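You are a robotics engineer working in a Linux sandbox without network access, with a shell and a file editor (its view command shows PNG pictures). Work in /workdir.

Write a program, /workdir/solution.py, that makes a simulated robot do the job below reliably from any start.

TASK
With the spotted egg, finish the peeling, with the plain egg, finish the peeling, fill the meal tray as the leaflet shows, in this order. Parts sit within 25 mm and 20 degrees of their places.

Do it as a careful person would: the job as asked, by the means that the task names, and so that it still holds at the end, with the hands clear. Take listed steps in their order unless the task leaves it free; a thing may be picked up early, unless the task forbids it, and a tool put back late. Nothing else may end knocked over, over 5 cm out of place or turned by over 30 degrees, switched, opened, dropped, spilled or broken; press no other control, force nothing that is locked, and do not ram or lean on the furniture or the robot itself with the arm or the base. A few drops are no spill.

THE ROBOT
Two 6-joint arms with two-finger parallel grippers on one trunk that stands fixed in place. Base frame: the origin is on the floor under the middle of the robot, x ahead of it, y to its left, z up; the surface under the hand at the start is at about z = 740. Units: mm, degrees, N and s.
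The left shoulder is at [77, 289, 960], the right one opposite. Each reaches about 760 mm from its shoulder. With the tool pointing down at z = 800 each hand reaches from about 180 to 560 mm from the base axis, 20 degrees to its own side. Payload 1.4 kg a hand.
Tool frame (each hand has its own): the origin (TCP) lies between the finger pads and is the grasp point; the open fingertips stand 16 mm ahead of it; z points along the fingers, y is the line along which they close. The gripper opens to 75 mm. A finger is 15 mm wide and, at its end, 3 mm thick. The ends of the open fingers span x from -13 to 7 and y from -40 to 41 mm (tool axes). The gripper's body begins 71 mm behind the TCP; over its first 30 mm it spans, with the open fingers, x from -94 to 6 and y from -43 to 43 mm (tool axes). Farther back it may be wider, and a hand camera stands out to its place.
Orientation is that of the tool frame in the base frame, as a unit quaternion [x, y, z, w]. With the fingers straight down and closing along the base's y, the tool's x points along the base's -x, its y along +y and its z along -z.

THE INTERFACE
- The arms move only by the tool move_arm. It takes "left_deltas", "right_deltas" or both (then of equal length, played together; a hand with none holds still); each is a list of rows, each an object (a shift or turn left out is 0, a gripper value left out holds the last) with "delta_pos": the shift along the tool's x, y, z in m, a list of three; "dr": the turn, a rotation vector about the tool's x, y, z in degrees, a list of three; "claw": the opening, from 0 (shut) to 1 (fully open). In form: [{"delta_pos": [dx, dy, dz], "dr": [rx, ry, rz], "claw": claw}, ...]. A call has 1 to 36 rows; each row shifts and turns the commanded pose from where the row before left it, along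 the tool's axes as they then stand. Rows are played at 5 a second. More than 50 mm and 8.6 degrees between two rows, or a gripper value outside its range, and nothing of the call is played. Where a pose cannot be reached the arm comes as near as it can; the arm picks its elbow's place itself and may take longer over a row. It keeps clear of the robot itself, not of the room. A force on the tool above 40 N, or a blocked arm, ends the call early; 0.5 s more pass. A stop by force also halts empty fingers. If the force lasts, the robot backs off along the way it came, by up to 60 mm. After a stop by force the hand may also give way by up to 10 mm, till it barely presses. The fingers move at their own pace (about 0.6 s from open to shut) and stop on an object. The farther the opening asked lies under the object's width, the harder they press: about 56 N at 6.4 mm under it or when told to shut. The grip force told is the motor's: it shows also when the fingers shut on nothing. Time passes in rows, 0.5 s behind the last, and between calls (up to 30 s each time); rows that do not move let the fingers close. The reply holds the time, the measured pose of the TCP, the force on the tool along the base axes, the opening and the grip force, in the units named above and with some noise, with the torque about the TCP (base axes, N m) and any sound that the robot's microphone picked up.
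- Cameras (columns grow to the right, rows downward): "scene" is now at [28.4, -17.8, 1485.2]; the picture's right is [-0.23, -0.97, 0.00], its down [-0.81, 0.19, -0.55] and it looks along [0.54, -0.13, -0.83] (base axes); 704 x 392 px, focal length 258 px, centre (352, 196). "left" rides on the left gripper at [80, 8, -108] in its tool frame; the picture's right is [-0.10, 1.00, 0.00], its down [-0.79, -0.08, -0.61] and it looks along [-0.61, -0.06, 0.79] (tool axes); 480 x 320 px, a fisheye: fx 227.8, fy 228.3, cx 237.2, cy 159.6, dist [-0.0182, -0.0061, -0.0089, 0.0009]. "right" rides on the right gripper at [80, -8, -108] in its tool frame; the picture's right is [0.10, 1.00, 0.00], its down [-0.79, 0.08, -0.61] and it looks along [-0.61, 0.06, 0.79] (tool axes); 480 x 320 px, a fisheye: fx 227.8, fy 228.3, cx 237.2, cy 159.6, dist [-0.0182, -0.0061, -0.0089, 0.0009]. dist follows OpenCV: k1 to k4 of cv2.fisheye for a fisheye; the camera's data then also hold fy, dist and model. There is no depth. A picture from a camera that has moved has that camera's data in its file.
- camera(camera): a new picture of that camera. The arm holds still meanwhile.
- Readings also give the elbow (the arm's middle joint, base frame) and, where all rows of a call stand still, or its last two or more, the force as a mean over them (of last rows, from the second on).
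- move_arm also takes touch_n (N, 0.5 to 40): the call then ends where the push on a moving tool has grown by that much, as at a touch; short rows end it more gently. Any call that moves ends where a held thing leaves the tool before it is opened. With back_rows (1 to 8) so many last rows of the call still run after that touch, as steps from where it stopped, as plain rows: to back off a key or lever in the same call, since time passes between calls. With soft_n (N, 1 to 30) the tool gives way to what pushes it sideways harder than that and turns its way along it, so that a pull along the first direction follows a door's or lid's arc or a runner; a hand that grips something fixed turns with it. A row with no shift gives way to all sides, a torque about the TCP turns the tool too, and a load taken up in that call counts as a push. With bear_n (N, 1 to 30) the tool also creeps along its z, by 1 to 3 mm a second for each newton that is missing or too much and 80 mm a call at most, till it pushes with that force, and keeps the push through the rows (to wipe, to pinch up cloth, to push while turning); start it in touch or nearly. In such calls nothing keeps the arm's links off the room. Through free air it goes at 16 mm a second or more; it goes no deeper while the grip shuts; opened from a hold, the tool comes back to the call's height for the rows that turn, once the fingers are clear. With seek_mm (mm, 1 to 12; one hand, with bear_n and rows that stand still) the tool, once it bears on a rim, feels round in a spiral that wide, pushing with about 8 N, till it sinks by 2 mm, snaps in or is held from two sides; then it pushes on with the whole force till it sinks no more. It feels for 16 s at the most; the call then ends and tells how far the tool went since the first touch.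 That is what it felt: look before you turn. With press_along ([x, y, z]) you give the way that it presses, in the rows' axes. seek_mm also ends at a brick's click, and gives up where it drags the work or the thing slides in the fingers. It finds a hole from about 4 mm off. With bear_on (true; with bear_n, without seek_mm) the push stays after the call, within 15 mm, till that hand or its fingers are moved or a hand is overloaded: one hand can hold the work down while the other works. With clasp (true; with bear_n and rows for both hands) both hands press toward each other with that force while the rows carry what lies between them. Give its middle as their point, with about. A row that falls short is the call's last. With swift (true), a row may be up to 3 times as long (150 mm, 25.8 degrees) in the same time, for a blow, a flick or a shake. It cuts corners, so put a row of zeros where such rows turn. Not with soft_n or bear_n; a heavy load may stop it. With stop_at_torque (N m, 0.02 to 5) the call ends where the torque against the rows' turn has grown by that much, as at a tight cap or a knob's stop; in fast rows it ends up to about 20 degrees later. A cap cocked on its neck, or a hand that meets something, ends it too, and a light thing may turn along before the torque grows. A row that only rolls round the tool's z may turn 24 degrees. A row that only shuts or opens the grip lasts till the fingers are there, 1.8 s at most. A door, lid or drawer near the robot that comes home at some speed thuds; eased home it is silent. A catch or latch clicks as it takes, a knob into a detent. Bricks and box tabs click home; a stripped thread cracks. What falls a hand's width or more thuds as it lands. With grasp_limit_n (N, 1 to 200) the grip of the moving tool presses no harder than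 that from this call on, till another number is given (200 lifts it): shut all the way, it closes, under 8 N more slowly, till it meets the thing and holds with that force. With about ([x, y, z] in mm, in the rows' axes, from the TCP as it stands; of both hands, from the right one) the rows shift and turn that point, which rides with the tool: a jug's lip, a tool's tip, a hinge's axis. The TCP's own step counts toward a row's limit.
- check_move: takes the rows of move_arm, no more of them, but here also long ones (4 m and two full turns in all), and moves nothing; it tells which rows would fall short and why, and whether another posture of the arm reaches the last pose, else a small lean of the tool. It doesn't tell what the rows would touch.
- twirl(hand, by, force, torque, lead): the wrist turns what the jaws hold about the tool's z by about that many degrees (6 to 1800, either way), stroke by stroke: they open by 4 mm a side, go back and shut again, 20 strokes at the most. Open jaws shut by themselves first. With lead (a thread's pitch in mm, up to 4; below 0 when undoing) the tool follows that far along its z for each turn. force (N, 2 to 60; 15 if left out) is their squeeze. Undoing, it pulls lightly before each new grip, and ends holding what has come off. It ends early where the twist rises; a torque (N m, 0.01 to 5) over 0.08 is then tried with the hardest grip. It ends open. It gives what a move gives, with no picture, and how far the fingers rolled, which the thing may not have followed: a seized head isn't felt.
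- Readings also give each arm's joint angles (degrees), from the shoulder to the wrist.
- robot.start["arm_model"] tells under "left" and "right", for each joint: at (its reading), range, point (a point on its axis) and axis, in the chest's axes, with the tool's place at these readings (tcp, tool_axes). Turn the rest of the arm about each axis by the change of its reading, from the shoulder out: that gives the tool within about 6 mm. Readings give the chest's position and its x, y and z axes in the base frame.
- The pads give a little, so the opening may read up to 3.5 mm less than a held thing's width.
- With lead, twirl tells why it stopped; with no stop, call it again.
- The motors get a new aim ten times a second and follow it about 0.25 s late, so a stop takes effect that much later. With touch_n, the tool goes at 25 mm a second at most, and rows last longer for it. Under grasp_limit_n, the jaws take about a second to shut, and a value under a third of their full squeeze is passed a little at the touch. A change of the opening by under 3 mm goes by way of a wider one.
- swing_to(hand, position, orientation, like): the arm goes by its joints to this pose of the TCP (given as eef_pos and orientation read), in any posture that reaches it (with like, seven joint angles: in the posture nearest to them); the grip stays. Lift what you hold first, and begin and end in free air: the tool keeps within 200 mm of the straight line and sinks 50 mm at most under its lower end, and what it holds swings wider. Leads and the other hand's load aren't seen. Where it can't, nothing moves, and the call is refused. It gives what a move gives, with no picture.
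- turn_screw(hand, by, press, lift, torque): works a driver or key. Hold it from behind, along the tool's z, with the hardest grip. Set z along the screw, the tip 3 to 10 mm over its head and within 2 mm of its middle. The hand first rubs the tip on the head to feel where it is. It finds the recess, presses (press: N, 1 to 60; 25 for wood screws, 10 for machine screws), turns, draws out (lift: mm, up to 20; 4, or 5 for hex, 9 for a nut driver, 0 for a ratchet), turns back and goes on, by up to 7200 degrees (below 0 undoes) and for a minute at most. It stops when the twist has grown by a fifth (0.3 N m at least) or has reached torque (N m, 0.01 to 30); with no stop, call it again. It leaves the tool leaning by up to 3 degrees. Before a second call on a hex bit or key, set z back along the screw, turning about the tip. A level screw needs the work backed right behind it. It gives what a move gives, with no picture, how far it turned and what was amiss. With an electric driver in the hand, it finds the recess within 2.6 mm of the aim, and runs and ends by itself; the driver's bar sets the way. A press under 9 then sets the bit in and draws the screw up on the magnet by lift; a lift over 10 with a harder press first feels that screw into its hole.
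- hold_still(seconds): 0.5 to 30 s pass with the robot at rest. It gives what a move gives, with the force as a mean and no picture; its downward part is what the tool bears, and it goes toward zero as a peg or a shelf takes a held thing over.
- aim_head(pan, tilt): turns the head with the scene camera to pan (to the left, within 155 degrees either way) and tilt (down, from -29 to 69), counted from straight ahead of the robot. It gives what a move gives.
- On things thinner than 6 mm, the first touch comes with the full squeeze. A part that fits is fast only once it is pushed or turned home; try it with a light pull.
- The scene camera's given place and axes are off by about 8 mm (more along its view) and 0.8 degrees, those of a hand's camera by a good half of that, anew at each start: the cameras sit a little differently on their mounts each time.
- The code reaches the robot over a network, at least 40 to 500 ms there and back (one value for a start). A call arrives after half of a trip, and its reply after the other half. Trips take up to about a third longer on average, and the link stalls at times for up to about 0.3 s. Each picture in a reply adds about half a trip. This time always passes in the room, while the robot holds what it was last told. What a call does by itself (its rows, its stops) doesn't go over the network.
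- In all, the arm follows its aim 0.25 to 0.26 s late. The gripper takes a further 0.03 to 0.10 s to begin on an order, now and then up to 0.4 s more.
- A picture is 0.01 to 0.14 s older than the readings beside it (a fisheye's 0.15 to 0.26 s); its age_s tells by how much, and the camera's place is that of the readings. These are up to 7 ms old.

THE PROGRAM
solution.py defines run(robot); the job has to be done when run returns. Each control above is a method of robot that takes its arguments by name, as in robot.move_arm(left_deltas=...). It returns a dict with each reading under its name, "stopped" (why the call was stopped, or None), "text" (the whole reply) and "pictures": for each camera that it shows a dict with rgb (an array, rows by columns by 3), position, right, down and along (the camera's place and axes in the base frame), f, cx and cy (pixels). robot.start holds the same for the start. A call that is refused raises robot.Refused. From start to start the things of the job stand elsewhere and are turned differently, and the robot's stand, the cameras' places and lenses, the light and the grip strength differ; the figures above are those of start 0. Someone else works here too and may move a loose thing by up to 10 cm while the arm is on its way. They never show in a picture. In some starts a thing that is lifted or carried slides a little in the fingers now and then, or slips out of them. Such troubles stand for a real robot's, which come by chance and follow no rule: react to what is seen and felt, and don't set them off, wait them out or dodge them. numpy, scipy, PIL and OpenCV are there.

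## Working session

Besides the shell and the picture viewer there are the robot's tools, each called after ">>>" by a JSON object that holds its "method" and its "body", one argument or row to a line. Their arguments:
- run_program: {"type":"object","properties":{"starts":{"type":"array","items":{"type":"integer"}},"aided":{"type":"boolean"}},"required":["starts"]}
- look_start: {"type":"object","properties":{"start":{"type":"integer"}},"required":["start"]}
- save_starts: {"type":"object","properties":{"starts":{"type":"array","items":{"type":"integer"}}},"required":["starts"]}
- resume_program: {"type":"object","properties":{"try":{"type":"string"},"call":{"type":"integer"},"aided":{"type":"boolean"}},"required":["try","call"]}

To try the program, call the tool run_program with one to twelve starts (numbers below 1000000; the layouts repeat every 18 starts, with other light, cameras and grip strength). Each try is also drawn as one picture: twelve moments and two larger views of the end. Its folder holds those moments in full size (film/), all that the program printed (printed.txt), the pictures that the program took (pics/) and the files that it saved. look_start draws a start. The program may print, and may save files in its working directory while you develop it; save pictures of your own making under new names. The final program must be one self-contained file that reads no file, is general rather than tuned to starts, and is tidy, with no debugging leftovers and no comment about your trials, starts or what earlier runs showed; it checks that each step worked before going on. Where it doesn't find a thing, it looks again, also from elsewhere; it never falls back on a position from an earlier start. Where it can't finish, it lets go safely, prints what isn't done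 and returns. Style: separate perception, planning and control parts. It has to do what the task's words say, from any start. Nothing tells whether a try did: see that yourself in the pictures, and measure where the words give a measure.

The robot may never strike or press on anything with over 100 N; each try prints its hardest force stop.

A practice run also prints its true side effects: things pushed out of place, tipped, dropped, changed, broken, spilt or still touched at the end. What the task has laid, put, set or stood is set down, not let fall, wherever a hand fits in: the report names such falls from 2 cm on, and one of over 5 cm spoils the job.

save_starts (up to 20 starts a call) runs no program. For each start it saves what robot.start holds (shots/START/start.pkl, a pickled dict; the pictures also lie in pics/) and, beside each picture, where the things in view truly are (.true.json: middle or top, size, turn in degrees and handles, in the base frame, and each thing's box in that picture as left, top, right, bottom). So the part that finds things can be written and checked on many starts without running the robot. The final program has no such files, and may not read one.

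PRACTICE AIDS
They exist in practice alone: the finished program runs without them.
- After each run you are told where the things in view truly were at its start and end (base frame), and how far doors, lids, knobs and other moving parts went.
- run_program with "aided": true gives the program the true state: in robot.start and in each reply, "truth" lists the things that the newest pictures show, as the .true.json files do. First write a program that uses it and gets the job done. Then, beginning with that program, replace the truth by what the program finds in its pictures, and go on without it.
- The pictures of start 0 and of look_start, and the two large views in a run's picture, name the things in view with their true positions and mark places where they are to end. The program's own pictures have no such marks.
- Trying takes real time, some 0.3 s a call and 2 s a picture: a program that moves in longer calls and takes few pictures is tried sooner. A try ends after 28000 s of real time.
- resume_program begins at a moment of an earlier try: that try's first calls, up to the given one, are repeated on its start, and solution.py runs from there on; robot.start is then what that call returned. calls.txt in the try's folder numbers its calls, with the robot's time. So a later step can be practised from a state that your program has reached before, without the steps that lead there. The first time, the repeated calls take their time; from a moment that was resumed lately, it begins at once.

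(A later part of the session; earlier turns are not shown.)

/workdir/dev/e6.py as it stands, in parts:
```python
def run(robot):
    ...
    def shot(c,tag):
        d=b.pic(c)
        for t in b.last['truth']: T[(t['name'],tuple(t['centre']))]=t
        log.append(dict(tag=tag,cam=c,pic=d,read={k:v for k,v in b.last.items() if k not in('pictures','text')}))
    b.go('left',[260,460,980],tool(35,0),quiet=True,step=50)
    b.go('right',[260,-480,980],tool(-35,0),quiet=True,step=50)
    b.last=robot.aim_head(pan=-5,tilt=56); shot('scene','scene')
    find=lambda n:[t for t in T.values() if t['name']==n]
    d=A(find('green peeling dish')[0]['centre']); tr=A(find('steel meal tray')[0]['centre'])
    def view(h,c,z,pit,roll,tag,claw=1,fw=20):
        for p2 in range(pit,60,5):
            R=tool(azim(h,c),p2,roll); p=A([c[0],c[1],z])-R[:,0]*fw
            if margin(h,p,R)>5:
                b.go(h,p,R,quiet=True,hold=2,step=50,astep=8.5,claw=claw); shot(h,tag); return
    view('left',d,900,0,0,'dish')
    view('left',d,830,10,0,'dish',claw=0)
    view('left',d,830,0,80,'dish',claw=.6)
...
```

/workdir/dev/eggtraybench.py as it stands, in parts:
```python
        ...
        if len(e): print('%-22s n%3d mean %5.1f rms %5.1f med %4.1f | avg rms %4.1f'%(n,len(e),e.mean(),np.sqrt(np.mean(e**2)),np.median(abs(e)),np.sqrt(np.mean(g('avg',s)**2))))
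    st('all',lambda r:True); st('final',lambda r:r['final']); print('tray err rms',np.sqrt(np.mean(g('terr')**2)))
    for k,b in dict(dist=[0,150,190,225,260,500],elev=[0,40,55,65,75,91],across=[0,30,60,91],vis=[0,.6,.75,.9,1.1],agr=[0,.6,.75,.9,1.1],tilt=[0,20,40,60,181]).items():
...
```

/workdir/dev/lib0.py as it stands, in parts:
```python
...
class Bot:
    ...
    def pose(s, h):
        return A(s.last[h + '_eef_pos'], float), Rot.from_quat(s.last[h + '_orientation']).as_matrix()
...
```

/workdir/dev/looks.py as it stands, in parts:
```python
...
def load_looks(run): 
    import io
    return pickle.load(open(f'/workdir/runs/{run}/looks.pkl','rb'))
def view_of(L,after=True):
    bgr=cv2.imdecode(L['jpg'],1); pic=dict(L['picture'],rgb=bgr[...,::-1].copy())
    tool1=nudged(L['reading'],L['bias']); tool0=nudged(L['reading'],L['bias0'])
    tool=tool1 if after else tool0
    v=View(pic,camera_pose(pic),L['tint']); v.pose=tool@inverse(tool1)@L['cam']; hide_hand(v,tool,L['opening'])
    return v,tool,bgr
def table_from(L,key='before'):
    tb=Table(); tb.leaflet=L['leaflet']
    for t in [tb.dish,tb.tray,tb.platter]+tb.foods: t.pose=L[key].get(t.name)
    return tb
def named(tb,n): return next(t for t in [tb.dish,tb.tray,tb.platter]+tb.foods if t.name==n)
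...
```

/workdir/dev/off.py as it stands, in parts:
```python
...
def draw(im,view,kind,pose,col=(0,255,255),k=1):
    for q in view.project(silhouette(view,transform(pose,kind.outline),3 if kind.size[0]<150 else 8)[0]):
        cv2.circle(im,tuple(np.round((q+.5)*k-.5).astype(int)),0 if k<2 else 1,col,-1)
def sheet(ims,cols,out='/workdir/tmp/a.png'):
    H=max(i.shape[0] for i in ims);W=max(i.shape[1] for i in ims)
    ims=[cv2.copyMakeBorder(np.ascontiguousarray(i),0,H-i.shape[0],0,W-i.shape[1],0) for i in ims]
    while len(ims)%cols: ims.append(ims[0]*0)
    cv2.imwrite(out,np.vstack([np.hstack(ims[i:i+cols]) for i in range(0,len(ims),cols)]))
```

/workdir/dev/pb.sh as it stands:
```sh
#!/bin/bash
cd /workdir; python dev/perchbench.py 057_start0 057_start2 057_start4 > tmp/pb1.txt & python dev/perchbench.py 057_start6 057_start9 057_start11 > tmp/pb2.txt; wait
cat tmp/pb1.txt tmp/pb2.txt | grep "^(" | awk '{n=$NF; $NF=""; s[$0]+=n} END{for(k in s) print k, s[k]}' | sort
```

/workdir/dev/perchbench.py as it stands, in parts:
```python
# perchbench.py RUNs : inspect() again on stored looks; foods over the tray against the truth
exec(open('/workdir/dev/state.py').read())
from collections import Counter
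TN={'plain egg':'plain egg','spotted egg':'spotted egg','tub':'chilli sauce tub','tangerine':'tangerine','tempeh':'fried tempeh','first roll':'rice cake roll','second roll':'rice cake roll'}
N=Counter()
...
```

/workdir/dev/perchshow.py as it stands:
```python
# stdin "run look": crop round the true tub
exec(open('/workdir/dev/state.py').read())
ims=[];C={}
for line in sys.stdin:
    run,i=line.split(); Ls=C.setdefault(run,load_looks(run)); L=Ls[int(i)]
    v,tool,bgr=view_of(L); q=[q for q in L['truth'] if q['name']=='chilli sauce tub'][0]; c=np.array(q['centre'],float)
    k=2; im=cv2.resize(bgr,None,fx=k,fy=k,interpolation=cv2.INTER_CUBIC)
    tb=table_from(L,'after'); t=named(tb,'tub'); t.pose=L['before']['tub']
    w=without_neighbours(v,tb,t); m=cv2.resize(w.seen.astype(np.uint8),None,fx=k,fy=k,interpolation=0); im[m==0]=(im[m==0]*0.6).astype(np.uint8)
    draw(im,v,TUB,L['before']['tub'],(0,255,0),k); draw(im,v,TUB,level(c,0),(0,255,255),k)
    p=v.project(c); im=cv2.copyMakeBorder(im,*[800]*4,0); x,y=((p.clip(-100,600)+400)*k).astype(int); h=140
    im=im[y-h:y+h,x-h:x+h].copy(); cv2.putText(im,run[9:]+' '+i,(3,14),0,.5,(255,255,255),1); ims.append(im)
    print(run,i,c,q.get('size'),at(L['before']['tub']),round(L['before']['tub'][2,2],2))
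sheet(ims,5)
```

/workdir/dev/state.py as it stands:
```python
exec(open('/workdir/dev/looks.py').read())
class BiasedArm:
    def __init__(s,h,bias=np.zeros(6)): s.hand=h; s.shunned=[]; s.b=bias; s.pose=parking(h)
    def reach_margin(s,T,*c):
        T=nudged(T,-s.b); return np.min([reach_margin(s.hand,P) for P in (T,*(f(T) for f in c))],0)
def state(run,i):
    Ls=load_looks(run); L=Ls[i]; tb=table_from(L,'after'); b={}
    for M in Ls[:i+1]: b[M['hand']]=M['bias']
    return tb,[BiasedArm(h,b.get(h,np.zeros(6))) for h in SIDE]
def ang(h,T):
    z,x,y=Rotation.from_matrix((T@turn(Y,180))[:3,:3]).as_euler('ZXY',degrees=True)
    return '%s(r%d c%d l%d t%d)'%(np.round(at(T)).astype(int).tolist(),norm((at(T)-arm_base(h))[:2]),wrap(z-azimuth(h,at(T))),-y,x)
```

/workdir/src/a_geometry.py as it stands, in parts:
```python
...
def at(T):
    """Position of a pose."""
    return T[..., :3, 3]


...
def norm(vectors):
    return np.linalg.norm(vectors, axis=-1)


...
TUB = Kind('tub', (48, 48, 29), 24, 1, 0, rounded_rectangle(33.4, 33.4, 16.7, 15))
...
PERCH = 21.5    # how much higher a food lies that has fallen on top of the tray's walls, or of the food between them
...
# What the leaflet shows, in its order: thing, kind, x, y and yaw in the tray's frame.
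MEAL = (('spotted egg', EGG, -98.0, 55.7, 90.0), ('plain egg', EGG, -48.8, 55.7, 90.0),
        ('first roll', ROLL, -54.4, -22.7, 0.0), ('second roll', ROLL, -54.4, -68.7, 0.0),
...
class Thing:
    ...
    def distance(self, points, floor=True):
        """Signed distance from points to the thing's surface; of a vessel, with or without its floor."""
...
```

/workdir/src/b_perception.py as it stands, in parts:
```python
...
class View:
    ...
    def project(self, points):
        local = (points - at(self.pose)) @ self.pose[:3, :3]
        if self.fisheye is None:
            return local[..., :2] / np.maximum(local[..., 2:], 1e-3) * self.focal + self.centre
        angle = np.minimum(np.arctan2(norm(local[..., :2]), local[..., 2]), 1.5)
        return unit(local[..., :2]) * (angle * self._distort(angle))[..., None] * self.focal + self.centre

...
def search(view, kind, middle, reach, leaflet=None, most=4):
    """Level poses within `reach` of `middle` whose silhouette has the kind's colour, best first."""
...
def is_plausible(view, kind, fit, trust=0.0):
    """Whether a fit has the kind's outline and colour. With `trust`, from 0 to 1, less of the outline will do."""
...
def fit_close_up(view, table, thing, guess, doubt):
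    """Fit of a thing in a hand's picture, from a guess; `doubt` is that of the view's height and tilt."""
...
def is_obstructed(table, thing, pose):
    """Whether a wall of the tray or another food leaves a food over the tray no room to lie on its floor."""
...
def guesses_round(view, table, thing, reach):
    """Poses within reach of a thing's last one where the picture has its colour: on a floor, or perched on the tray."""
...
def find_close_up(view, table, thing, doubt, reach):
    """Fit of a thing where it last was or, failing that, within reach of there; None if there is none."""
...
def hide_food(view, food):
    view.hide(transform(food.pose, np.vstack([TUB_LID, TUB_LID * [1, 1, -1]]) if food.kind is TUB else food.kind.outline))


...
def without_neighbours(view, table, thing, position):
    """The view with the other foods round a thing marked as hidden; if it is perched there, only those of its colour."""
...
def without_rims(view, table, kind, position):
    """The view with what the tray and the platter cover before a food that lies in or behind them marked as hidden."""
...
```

```bash
cd /workdir && sed -i 's/w=without_neighbours(v,tb,t)/w=without_neighbours(v,tb,t,c)/' dev/perchshow.py; cat tmp/pb1.txt tmp/pb2.txt | grep -v "^(" | sed 's/array//; s/057_start//; s/ wanted / w /; s/true //' | cut -c1-100 | awk '{k=$1 $3 $5 $6; if(c[k]++<7) print}'
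```

```text
0 15 plain egg w False perched ('0.75 0.70', ([-11.4,  17.9,  17.8]))
0 49 tub w True none None
0 53 tub w True none None
0 65 tub w True none None
0 66 tub w True floor ('0.64 0.46', ([  6. ,   8.1, -17.4]))
0 67 tub w True floor ('0.95 0.39', ([  3. , -12.1, -17.3]))
0 68 tub w True none None
0 69 tub w True floor ('0.68 0.43', ([  1.7,  20.2, -17.4]))
0 70 tub w True floor ('0.47 0.38', ([  8.5,  22.3, -20.4]))
0 71 tub w True floor ('0.70 0.38', ([ 12.3,  17.3, -20.4]))
0 72 tub w True none None
0 73 tub w True none None
0 75 tub w True floor ('0.91 0.34', ([  9. , -17.4, -20.4]))
0 76 tub w True floor ('0.63 0.47', ([ 14. ,  -4.7, -20.4]))
0 81 tub w True none None
0 117 first roll w False perched ('1.00 0.53', ([ -6.4, -38.2,  20.5]))
0 128 second roll - False perched ('0.88 0.46', ([-11.6,  20.1,  19.9]))
0 132 first roll w False perched ('0.97 0.53', ([-11.8,  -0.9,  20.5]))
4 52 tangerine w True floor ('0.97 0.71', ([ 7.6,  2.8, -4.3]))
6 45 tub w True none None
6 46 tub w True floor ('0.80 1.00', ([ 20.3, -17.2, -21. ]))
6 47 tub w True none None
6 48 tub w True floor ('0.85 0.95', ([ 35.7, -26.5, -21. ]))
6 49 tub w True none None
6 50 tub w True floor ('0.78 1.00', ([ 32., -22., -21.]))
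6 51 tub w True floor ('0.91 0.78', ([ 16.2,  51.3, -21. ]))
6 52 tub w True floor ('0.50 0.47', ([  9.8,  53.8, -21. ]))
6 55 tub w True floor ('0.68 0.32', ([  6.3, -24.3, -15.4]))
6 56 tub w True none None
6 58 tub w True none None
6 59 tub w True none None
6 60 tub w True floor ('0.77 0.40', ([ 30.9,  21. , -15.4]))
6 61 tub w True none None
6 80 tangerine w True floor ('1.00 0.55', ([10.3, -5.4, -7. ]))
6 82 tangerine w True floor ('0.98 0.74', ([ 6. ,  9.1, -6.1]))
6 96 tangerine w False perched ('0.71 0.55', ([-17.7,   2.7,  21. ]))
6 97 tangerine w False perched ('0.65 0.57', ([-17.1,   3.4,  21. ]))
6 127 tangerine w False perched ('0.69 0.49', ([-17.3,   3.7,  21. ]))
6 128 tangerine w False perched ('0.67 0.49', ([-17.2,   3.4,  21. ]))
9 13 plain egg w True floor ('0.55 0.48', ([ 16.6,  -9.1, -21.2]))
9 19 plain egg w True floor ('0.71 0.53', ([ 12.2, -15.7, -21.7]))
9 20 plain egg w True floor ('0.79 0.53', ([ 13.7, -14.8, -19.3]))
9 21 plain egg w True floor ('0.69 0.61', ([  8.4, -15.4, -21.7]))
9 22 plain egg w True floor ('0.73 0.57', ([ 10.1, -14.8, -21.3]))
9 62 tempeh w True floor ('0.74 0.47', ([ 17.2,   2.9, -24.7]))
9 102 first roll - False perched ('1.00 0.34', ([-34. ,  -1.3,  20.2]))
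```

```bash
cd /workdir && cat > dev/perchwhy.py <<'EOF'
# stdin "run look name"
exec(open('/workdir/dev/state.py').read())
TN={'plain egg':'plain egg','spotted egg':'spotted egg','tub':'chilli sauce tub','tangerine':'tangerine','tempeh':'fried tempeh','first roll':'rice cake roll','second roll':'rice cake roll'}
C={};ims=[]
for line in sys.stdin:
    run,i,name=line.strip().split(' ',2)
    if run not in C: C[run]=load_looks(run)
    L=C[run][int(i)]; tb=table_from(L,'after'); t=named(tb,name); t.pose=L['before'][name]; kind=t.kind
    v,tool,bgr=view_of(L,'tray' in L['shown'])
    if L['held']: hide_food(v,named(tb,L['held']))
    c=min((np.array(q['centre'],float) for q in L['truth'] if q['name']==TN[name]),key=lambda c:norm(c-at(t.pose)))
    doubt=(0.3,0.3) if 'tray' in L['shown'] else (4,2)
    print('==',line.strip(),doubt,'before',at(t.pose)-c,'tray err',[at(tb.tray.pose)-q['centre'] for q in L['truth'] if q['name']=='steel meal tray'])
    k=2; im=cv2.resize(bgr,None,fx=k,fy=k,interpolation=cv2.INTER_CUBIC)
    for g in [t.pose]+guesses_round(v,tb,t,130):
        clear=without_rims(without_neighbours(v,tb,t,at(g)),tb,kind,at(g)); f=fit_close_up(clear,tb,t,g,doubt)
        taken=[o.name for o in tb.foods if o is not t and o.distance(at(f.pose)[None])[0]<0]
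        print('  g',at(g)-c,'fit',at(f.pose)-c,'up %.2f ag %.2f vis %.2f'%(f.pose[2,2],f.agreeing,f.visible),'plaus',is_plausible(clear,kind,f),'obstr',is_obstructed(tb,t,f.pose),taken)
    f=find_close_up(v,tb,t,doubt,130)
    for o in tb.foods:
        if o is not t: draw(im,v,o.kind,o.pose,(0,0,255),k)
    draw(im,v,kind,t.pose,(0,255,0),k)
    if f: draw(im,v,kind,f.pose,(0,255,255),k)
    p=v.project(c); im=cv2.copyMakeBorder(im,*[800]*4,0); x,y=((p.clip(-100,600)+400)*k).astype(int); h=170
    im=im[y-h:y+h,x-h:x+h].copy(); cv2.putText(im,run[9:]+' '+i,(3,14),0,.5,(255,255,255),1); ims.append(im)
sheet(ims,4)
EOF
python dev/perchwhy.py <<EOF
057_start6 46 tub
057_start6 47 tub
057_start6 51 tub
057_start0 49 tub
057_start0 69 tub
057_start0 117 first roll
057_start0 128 second roll
057_start0 132 first roll
057_start9 102 first roll
057_start0 15 plain egg
057_start9 20 plain egg
057_start6 96 tangerine
EOF
```

```text
== 057_start6 46 tub (0.3, 0.3) before [ -7.5   4.1 -21. ] tray err [array([-3.4, -3.1,  0. ])]
  g [ -7.5   4.1 -21. ] fit [ 13.6   0.9 -14.4] up 0.22 ag 0.41 vis 0.43 plaus False obstr True []
  g [ 22.5 -18.4 -21. ] fit [ 20.3 -17.2 -21. ] up 1.00 ag 0.80 vis 1.00 plaus True obstr True []
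  g [-2.5 -0.9  0.5] fit [-3.2 -0.9  0.5] up 0.99 ag 0.63 vis 0.82 plaus True obstr True []
== 057_start6 47 tub (0.3, 0.3) before [ 20.3 -17.2 -21. ] tray err [array([-4. ,  6.6,  0. ])]
  g [ 20.3 -17.2 -21. ] fit [ 20.3 -17.2 -21. ] up 1.00 ag 0.00 vis 0.93 plaus False obstr True []
  g [ 25.3  22.8 -21. ] fit [ 26.3  17.1 -21. ] up 1.00 ag 1.00 vis 0.20 plaus False obstr True ['tempeh']
  g [-14.7   7.8 -21. ] fit [  7.5  12.  -14.4] up 0.22 ag 0.67 vis 0.29 plaus False obstr True []
== 057_start6 51 tub (0.3, 0.3) before [ 32.  -21.9 -21. ] tray err [array([-3.5,  2.8,  0. ])]
  g [ 32.  -21.9 -21. ] fit [ 32.  -21.9 -21. ] up 1.00 ag 0.00 vis 0.54 plaus False obstr True []
  g [ 19.5  60.6 -21. ] fit [ 16.2  51.3 -21. ] up 1.00 ag 0.91 vis 0.78 plaus True obstr True []
== 057_start0 49 tub (0.3, 0.3) before [ 10.5  19.9 -15.4] tray err [array([-2.9, -3.7,  0. ])]
  g [ 10.5  19.9 -15.4] fit [ 10.5  19.9 -22. ] up 1.00 ag 0.00 vis 0.55 plaus False obstr True []
  g [-12.  -25.1 -15.4] fit [ -8.8 -31.5 -15.4] up 0.22 ag 1.00 vis 0.15 plaus False obstr True []
== 057_start0 69 tub (0.3, 0.3) before [  0.2  23.  -17.4] tray err [array([-3.3, 11.5,  0. ])]
  g [  0.2  23.  -17.4] fit [  0.7  21.2 -17.4] up 0.22 ag 0.55 vis 0.32 plaus False obstr True []
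  g [  2.7   5.5 -17.4] fit [  1.7  20.2 -17.4] up 0.22 ag 0.68 vis 0.43 plaus True obstr True []
  g [  2.7 -14.5   4.1] fit [ 5.7 -4.7 -2.5] up 0.99 ag 0.44 vis 1.00 plaus False obstr True []
== 057_start0 117 first roll (0.3, 0.3) before [ 0.7  6.4 -1. ] tray err [array([-3.1,  8.8,  0. ])]
  g [ 0.7  6.4 -1. ] fit [ 0.3  7.3 -1. ] up 1.00 ag 1.00 vis 0.55 plaus True obstr True []
  g [ 0.7  6.4 -1. ] fit [ 0.3  7.3 -1. ] up 1.00 ag 1.00 vis 0.55 plaus True obstr True []
  g [  5.7 -36.1  -1. ] fit [  5.6 -37.9  -1. ] up 1.00 ag 1.00 vis 0.56 plaus True obstr True []
  g [ 83.2 -21.1  -1. ] fit [ 77.9 -24.9  -1. ] up 1.00 ag 0.55 vis 0.25 plaus False obstr True []
  g [ -1.8 -36.1  20.5] fit [ -6.4 -38.2  20.5] up 0.98 ag 1.00 vis 0.53 plaus True obstr True []
  g [-14.3  -3.6  20.5] fit [-11.   -1.2  20.5] up 0.98 ag 0.95 vis 0.53 plaus True obstr True []
== 057_start0 128 second roll (4, 2) before [-4.  -7.2 -1. ] tray err [array([-3.9, -9.8,  0. ])]
  g [-4.  -7.2 -1. ] fit [ 0.7 16.5 -1.8] up 1.00 ag 1.00 vis 0.45 plaus True obstr True []
  g [-1.5 17.8 -1. ] fit [ 0.7 16.5 -1.7] up 1.00 ag 1.00 vis 0.45 plaus True obstr True []
  g [-11.5  45.3  -1. ] fit [-14.1  45.5  -1.3] up 1.00 ag 0.71 vis 0.23 plaus False obstr True ['first roll']
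  g [61.  42.8 -1. ] fit [61.  44.9 -0.9] up 1.00 ag 0.41 vis 0.21 plaus False obstr True []
  g [-11.5  22.8  20.5] fit [-11.6  20.1  19.9] up 1.00 ag 0.88 vis 0.46 plaus True obstr True []
  g [-24.   47.8  20.5] fit [-26.8  48.9  19.8] up 1.00 ag 0.70 vis 0.22 plaus False obstr True []
== 057_start0 132 first roll (0.3, 0.3) before [ 0.   2.9 -1. ] tray err [array([-4. ,  9.7,  0. ])]
  g [ 0.   2.9 -1. ] fit [-0.5  8.1 -1. ] up 1.00 ag 1.00 vis 0.54 plaus True obstr True []
  g [  5.  -34.6  -1. ] fit [  5.1 -37.   -1. ] up 1.00 ag 1.00 vis 0.58 plaus True obstr True []
  g [ 0.   7.9 -1. ] fit [-0.5  8.1 -1. ] up 1.00 ag 1.00 vis 0.54 plaus True obstr True []
  g [ 82.5 -19.6  -1. ] fit [ 78. -22.  -1.] up 1.00 ag 0.56 vis 0.26 plaus False obstr True []
  g [ -5.  -37.1  20.5] fit [ -7.1 -38.   20.5] up 0.98 ag 0.97 vis 0.56 plaus True obstr True []
  g [-10.   -2.1  20.5] fit [-11.8  -0.9  20.5] up 0.98 ag 0.97 vis 0.53 plaus True obstr True []
== 057_start9 102 first roll (4, 2) before [ -3.4 -21.5  -1. ] tray err [array([ -4.1, -20.8,   0. ])]
  g [ -3.4 -21.5  -1. ] fit [-6.5  2.5 -1. ] up 1.00 ag 0.16 vis 0.41 plaus False obstr True []
  g [-10.9   3.5  -1. ] fit [-6.2  2.  -0.7] up 1.00 ag 1.00 vis 0.40 plaus True obstr True []
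  g [ 1.6 28.5 -1. ] fit [ 0.8 25.6 -0.5] up 1.00 ag 0.55 vis 0.39 plaus False obstr True ['second roll']
  g [-8.4 53.5 -1. ] fit [-7.8 51.2 -0.6] up 1.00 ag 1.00 vis 0.15 plaus False obstr True []
  g [-40.9   1.   20.5] fit [-34.   -1.3  20.2] up 1.00 ag 1.00 vis 0.34 plaus True obstr True []
  g [-40.9  31.   20.5] fit [-36.3  29.2  20.5] up 1.00 ag 1.00 vis 0.13 plaus False obstr True []
  g [-40.9  56.   20.5] fit [-36.7  47.8  20.2] up 1.00 ag 1.00 vis 0.12 plaus False obstr True []
== 057_start0 15 plain egg (0.3, 0.3) before [-2.4  6.8 -3.5] tray err [array([-3.5, 10.8,  0. ])]
  g [-2.4  6.8 -3.5] fit [-3.1  5.7 -3.7] up 0.19 ag 0.83 vis 0.61 plaus True obstr True []
  g [-2.4  9.3 -3.5] fit [-3.3  5.6 -3.3] up 0.21 ag 0.85 vis 0.65 plaus True obstr True []
  g [-19.9  41.8  -3.5] fit [-11.8  28.6  -3.2] up 0.29 ag 0.03 vis 0.51 plaus False obstr True []
  g [ 15.1 -23.2  -3.5] fit [ 6.8 -9.4 -3.4] up 1.00 ag 0.10 vis 0.74 plaus False obstr True []
  g [-14.9  24.3  18. ] fit [-11.4  17.9  17.8] up 0.70 ag 0.75 vis 0.70 plaus True obstr True []
  g [12.6 34.3 18. ] fit [-3.4 30.5 17.9] up 0.61 ag 0.48 vis 0.59 plaus False obstr False []
  g [ 2.6 -8.2 18. ] fit [ 3.8 14.5 17.9] up 0.88 ag 0.19 vis 0.74 plaus False obstr False []
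== 057_start9 20 plain egg (4, 2) before [ 15.7 -17.5 -21.5] tray err [array([-0.5, -8.8,  0. ])]
  g [ 15.7 -17.5 -21.5] fit [ 13.7 -14.8 -19.3] up -0.19 ag 0.79 vis 0.53 plaus True obstr True []
  g [ 15.7 -15.  -21.5] fit [ 11.1 -15.2 -17.2] up 0.17 ag 0.85 vis 0.47 plaus True obstr True []
  g [-21.8  -0.  -21.5] fit [ -8.2 -10.9 -19.5] up 0.06 ag 0.03 vis 0.49 plaus False obstr True []
  g [ 10.7  15.  -21.5] fit [ 10.3  -4.7 -21.1] up 0.11 ag 0.12 vis 0.51 plaus False obstr True []
  g [-14.3  -5.    0. ] fit [-9.2 -4.6 -2.3] up -0.46 ag 0.36 vis 0.43 plaus False obstr True []
  g [-46.8  12.5   0. ] fit [-27.9   5.    0.2] up 0.37 ag 0.00 vis 0.60 plaus False obstr True []
== 057_start6 96 tangerine (0.3, 0.3) before [-0.4 -5.4 -0.5] tray err [array([-2.2, -3.6,  0. ])]
  g [-0.4 -5.4 -0.5] fit [-2.1 -2.8 -0.5] up 1.00 ag 1.00 vis 0.21 plaus False obstr False []
  g [-0.4 -5.4 -0.5] fit [-2.  -2.9 -0.5] up 1.00 ag 1.00 vis 0.19 plaus False obstr False []
  g [-17.9  -0.4  21. ] fit [-17.7   2.7  21. ] up 1.00 ag 0.71 vis 0.55 plaus True obstr True []
```

View /workdir/tmp/a.png

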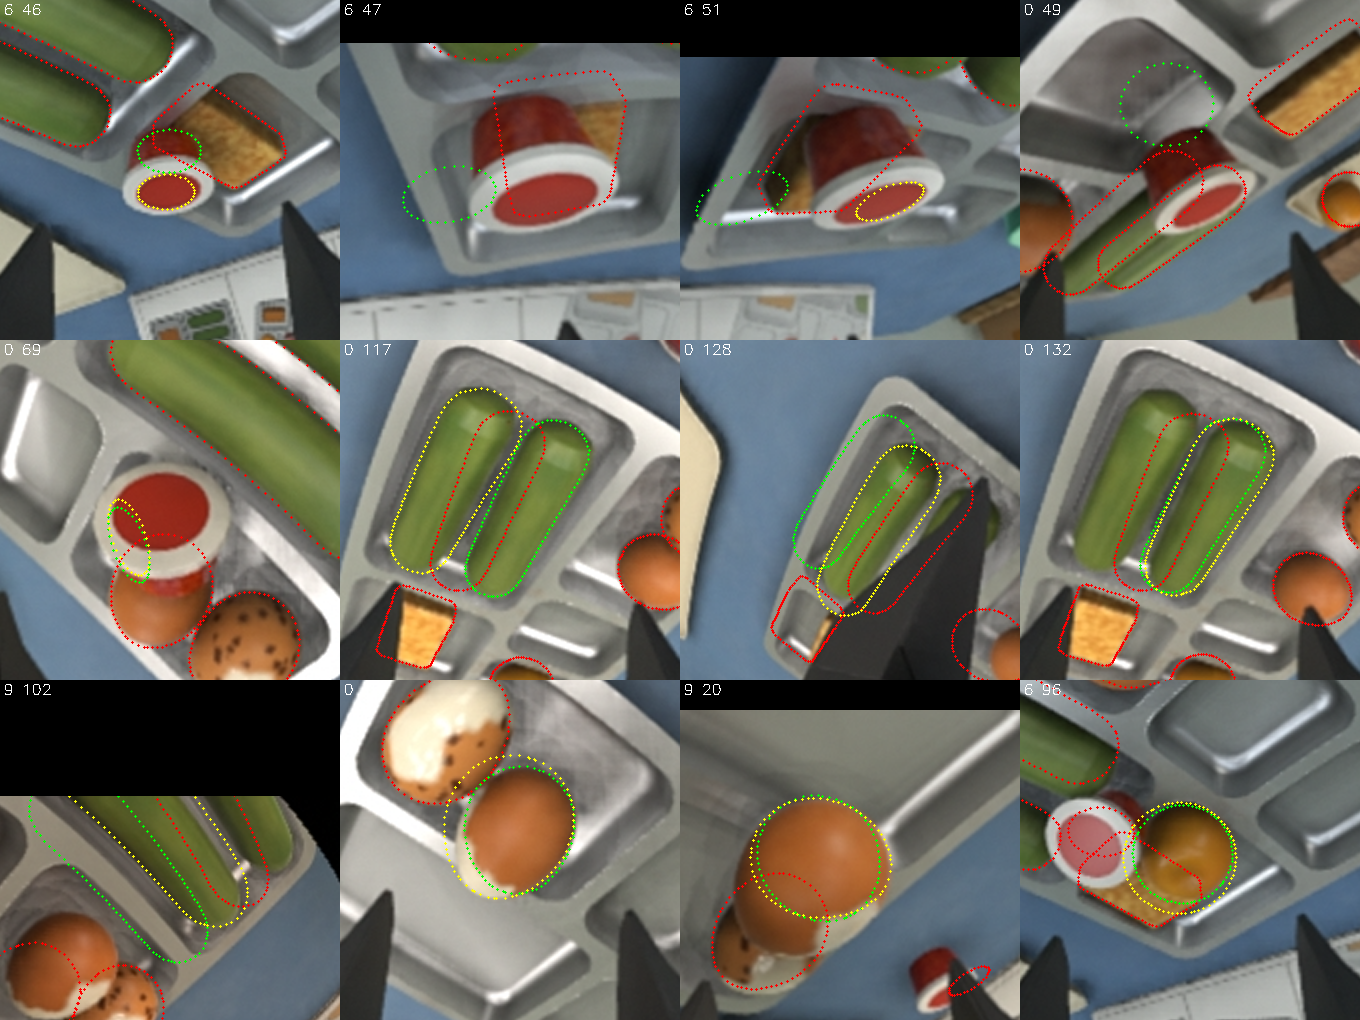

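```bash
cd /workdir && cat > tmp/d.py <<'EOF'
exec(open('/workdir/dev/state.py').read())
for run,ii in (('057_start6',(47,51)),('057_start0',(49,))):
  Ls=load_looks(run)
  for i in ii:
    L=Ls[i]; tb=table_from(L,'after'); t=named(tb,'tub'); t.pose=L['before']['tub']; v,tool,bgr=view_of(L)
    c=[np.array(q['centre'],float) for q in L['truth'] if q['name']=='chilli sauce tub'][0]
    for m in (at(t.pose)+PERCH*Z,c):
        print(i,at(v.pose)-c,[(round(s,2),at(p)-c,is_obstructed(tb,t,p)) for s,p in search(v,TUB,m,130,tb.leaflet,3)])
EOF
python tmp/d.py; sed -n 1,60p src/d_control.py
```

```text
47 [-109.3  -43.2   92.6] []
47 [-109.3  -43.2   92.6] [(0.1, array([-5. ,  7.5,  0. ]), True)]
51 [ -66.4 -123.7   74.7] []
51 [ -66.4 -123.7   74.7] []
49 [ 65.1 162.8  81. ] []
49 [ 65.1 162.8  81. ] [(0.08, array([-5., -5.,  0.]), True)]

# ======================================================================
# Control
# ======================================================================

LEAST_SPARE = 1.5                                       # mm of reach that keep the elbow from going straight
OUTWARD_DRIFT = 0.35                                    # of the hand, for each mm that its command lies below it
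GAUGE_DOUBT = np.array([2.2, 0.8, 0.8])                 # of a measured height and tilt
JOINT_DOUBT = np.array([4.0, 0.5, 1.0, 1.5, 0.7, 2.0])  # of the arm's height and of the joints' readings


class Setback(Exception):
    """A step did not go as planned; the job looks again and retries."""
    tries_used = 1


class Lost(Setback):
    """A thing is not where it was thought to be."""
    reason = 'is not where it was expected'

    def __init__(self, thing):
        super().__init__(f'the {thing.name} {self.reason}')
        self.thing = thing


class Missed(Lost):
    """The closing fingers did not find a thing, and may have pushed it."""
    reason = 'was not between the fingers'


class Stuck(Lost):
    """No move can be planned with a thing where it is thought to be; another look seldom helps."""
    reason = 'leaves no way to go on'
    tries_used = 7


def require(*things):
    for thing in things:
        if thing.pose is None:
            raise Lost(thing)


class Arm:
    """One arm with its gripper and camera. Its poses are true ones: the readings with their errors added."""

    def __init__(self, robot, hand):
        self.robot, self.hand = robot, hand
        self.gaugings = []              # errors in height and tilt measured on vessels, each with its joint slopes
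        self.joint_errors = np.zeros(6)
        self.unexplained = np.zeros(3)  # what those leave of the error that was measured last
        self.mounts = []                # measured errors of the camera's place on the hand
        self.shunned = []               # poses at which the present step met a setback
        self.tint = TABLE_TINT
        self._take(robot.start)
        self.command = self.measured_at = self.reading
        self.trim = np.zeros(6)         # what the command must be ahead of the pose, for sag and friction

    def _take(self, reply):
        self.reading = shift(reply[self.hand + '_eef_pos'])
        self.reading[:3, :3] = Rotation.from_quat(reply[self.hand + '_orientation']).as_matrix()
```

```bash
cd /workdir && grep -n "at_rest\|settled(\|is_perched\|may_perch\|PERCH" src/*.py | cut -c1-190
```

```text
src/a_geometry.py:257:PERCH = 21.5    # how much higher a food lies that has fallen on top of the tray's walls, or of the food between them
src/a_geometry.py:307:def is_perched(kind, position):
src/a_geometry.py:308:    return kind not in HOLLOWS and position[2] - kind.half[2] > TABLE_Z + PERCH - 4
src/a_geometry.py:381:    def at_rest(self, kind, position):
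src/a_geometry.py:386:        perched = self.may_perch(kind, position) and -8 < position[2] - height - PERCH < 16
src/a_geometry.py:387:        return np.r_[position[:2], height + PERCH * perched]
src/a_geometry.py:389:    def may_perch(self, kind, position, margin=5.0):
src/a_geometry.py:392:    def settled(self, kind, pose):
src/a_geometry.py:394:        position, axis = self.at_rest(kind, at(pose)), pose[:3, 2]
src/b_perception.py:369:    middle = table.at_rest(TUB, position)
src/b_perception.py:581:        return fit_egg(view, thing, table.at_rest(kind, at(guess)), doubt[0] + 1)
src/b_perception.py:584:    guess = level(table.at_rest(kind, at(guess)), yaw_of(turned_like(guess, kind, thing.pose)))
src/b_perception.py:585:    tilt = doubt[1] if kind in HOLLOWS else 8 if is_perched(kind, at(guess)) else 0.1
src/b_perception.py:594:    if not table.may_perch(thing.kind, at(pose)):
src/b_perception.py:609:    low = at(thing.pose) - PERCH * is_perched(kind, at(thing.pose)) * Z
src/b_perception.py:610:    high = found(low + PERCH * Z) if table.may_perch(kind, low, reach) else []
src/b_perception.py:625:            afloat = is_perched(kind, at(fit.pose)) and not is_obstructed(table, thing, fit.pose)
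src/b_perception.py:632:        sunk = is_obstructed(table, thing, fit.pose) and not is_perched(kind, at(fit.pose))
src/b_perception.py:647:    settled = table.settled(thing.kind, pose)
src/b_perception.py:655:    thing.pose = table.settled(thing.kind, pose)
src/b_perception.py:700:        if other is not thing and other.pose is not None and (alike or not is_perched(thing.kind, position)):
src/b_perception.py:710:        if kind in HOLLOWS or is_perched(kind, position) or vessel.pose is None or gap_to(vessel, position) > 70:
src/b_perception.py:783:            position = view.on_plane(view.project(at(pose)), table.at_rest(kind, at(pose))[2])
src/c_planning.py:308:    return level(table.at_rest(thing.kind, at(pose)), yaw_of(pose))
src/c_planning.py:385:    positions = np.array([table.at_rest(thing.kind, position) for position in positions.reshape(-1, 3)
src/e_job.py:194:        arm.rise(max(0, self.table.at_rest(self.held.kind, position)[2] + CARRY_HEIGHT - position[2]))
src/e_job.py:521:                arm.go(shift(self.table.at_rest(self.held.kind, at(self.held.pose)) - at(self.held.pose)) @ arm.pose, 6)
```

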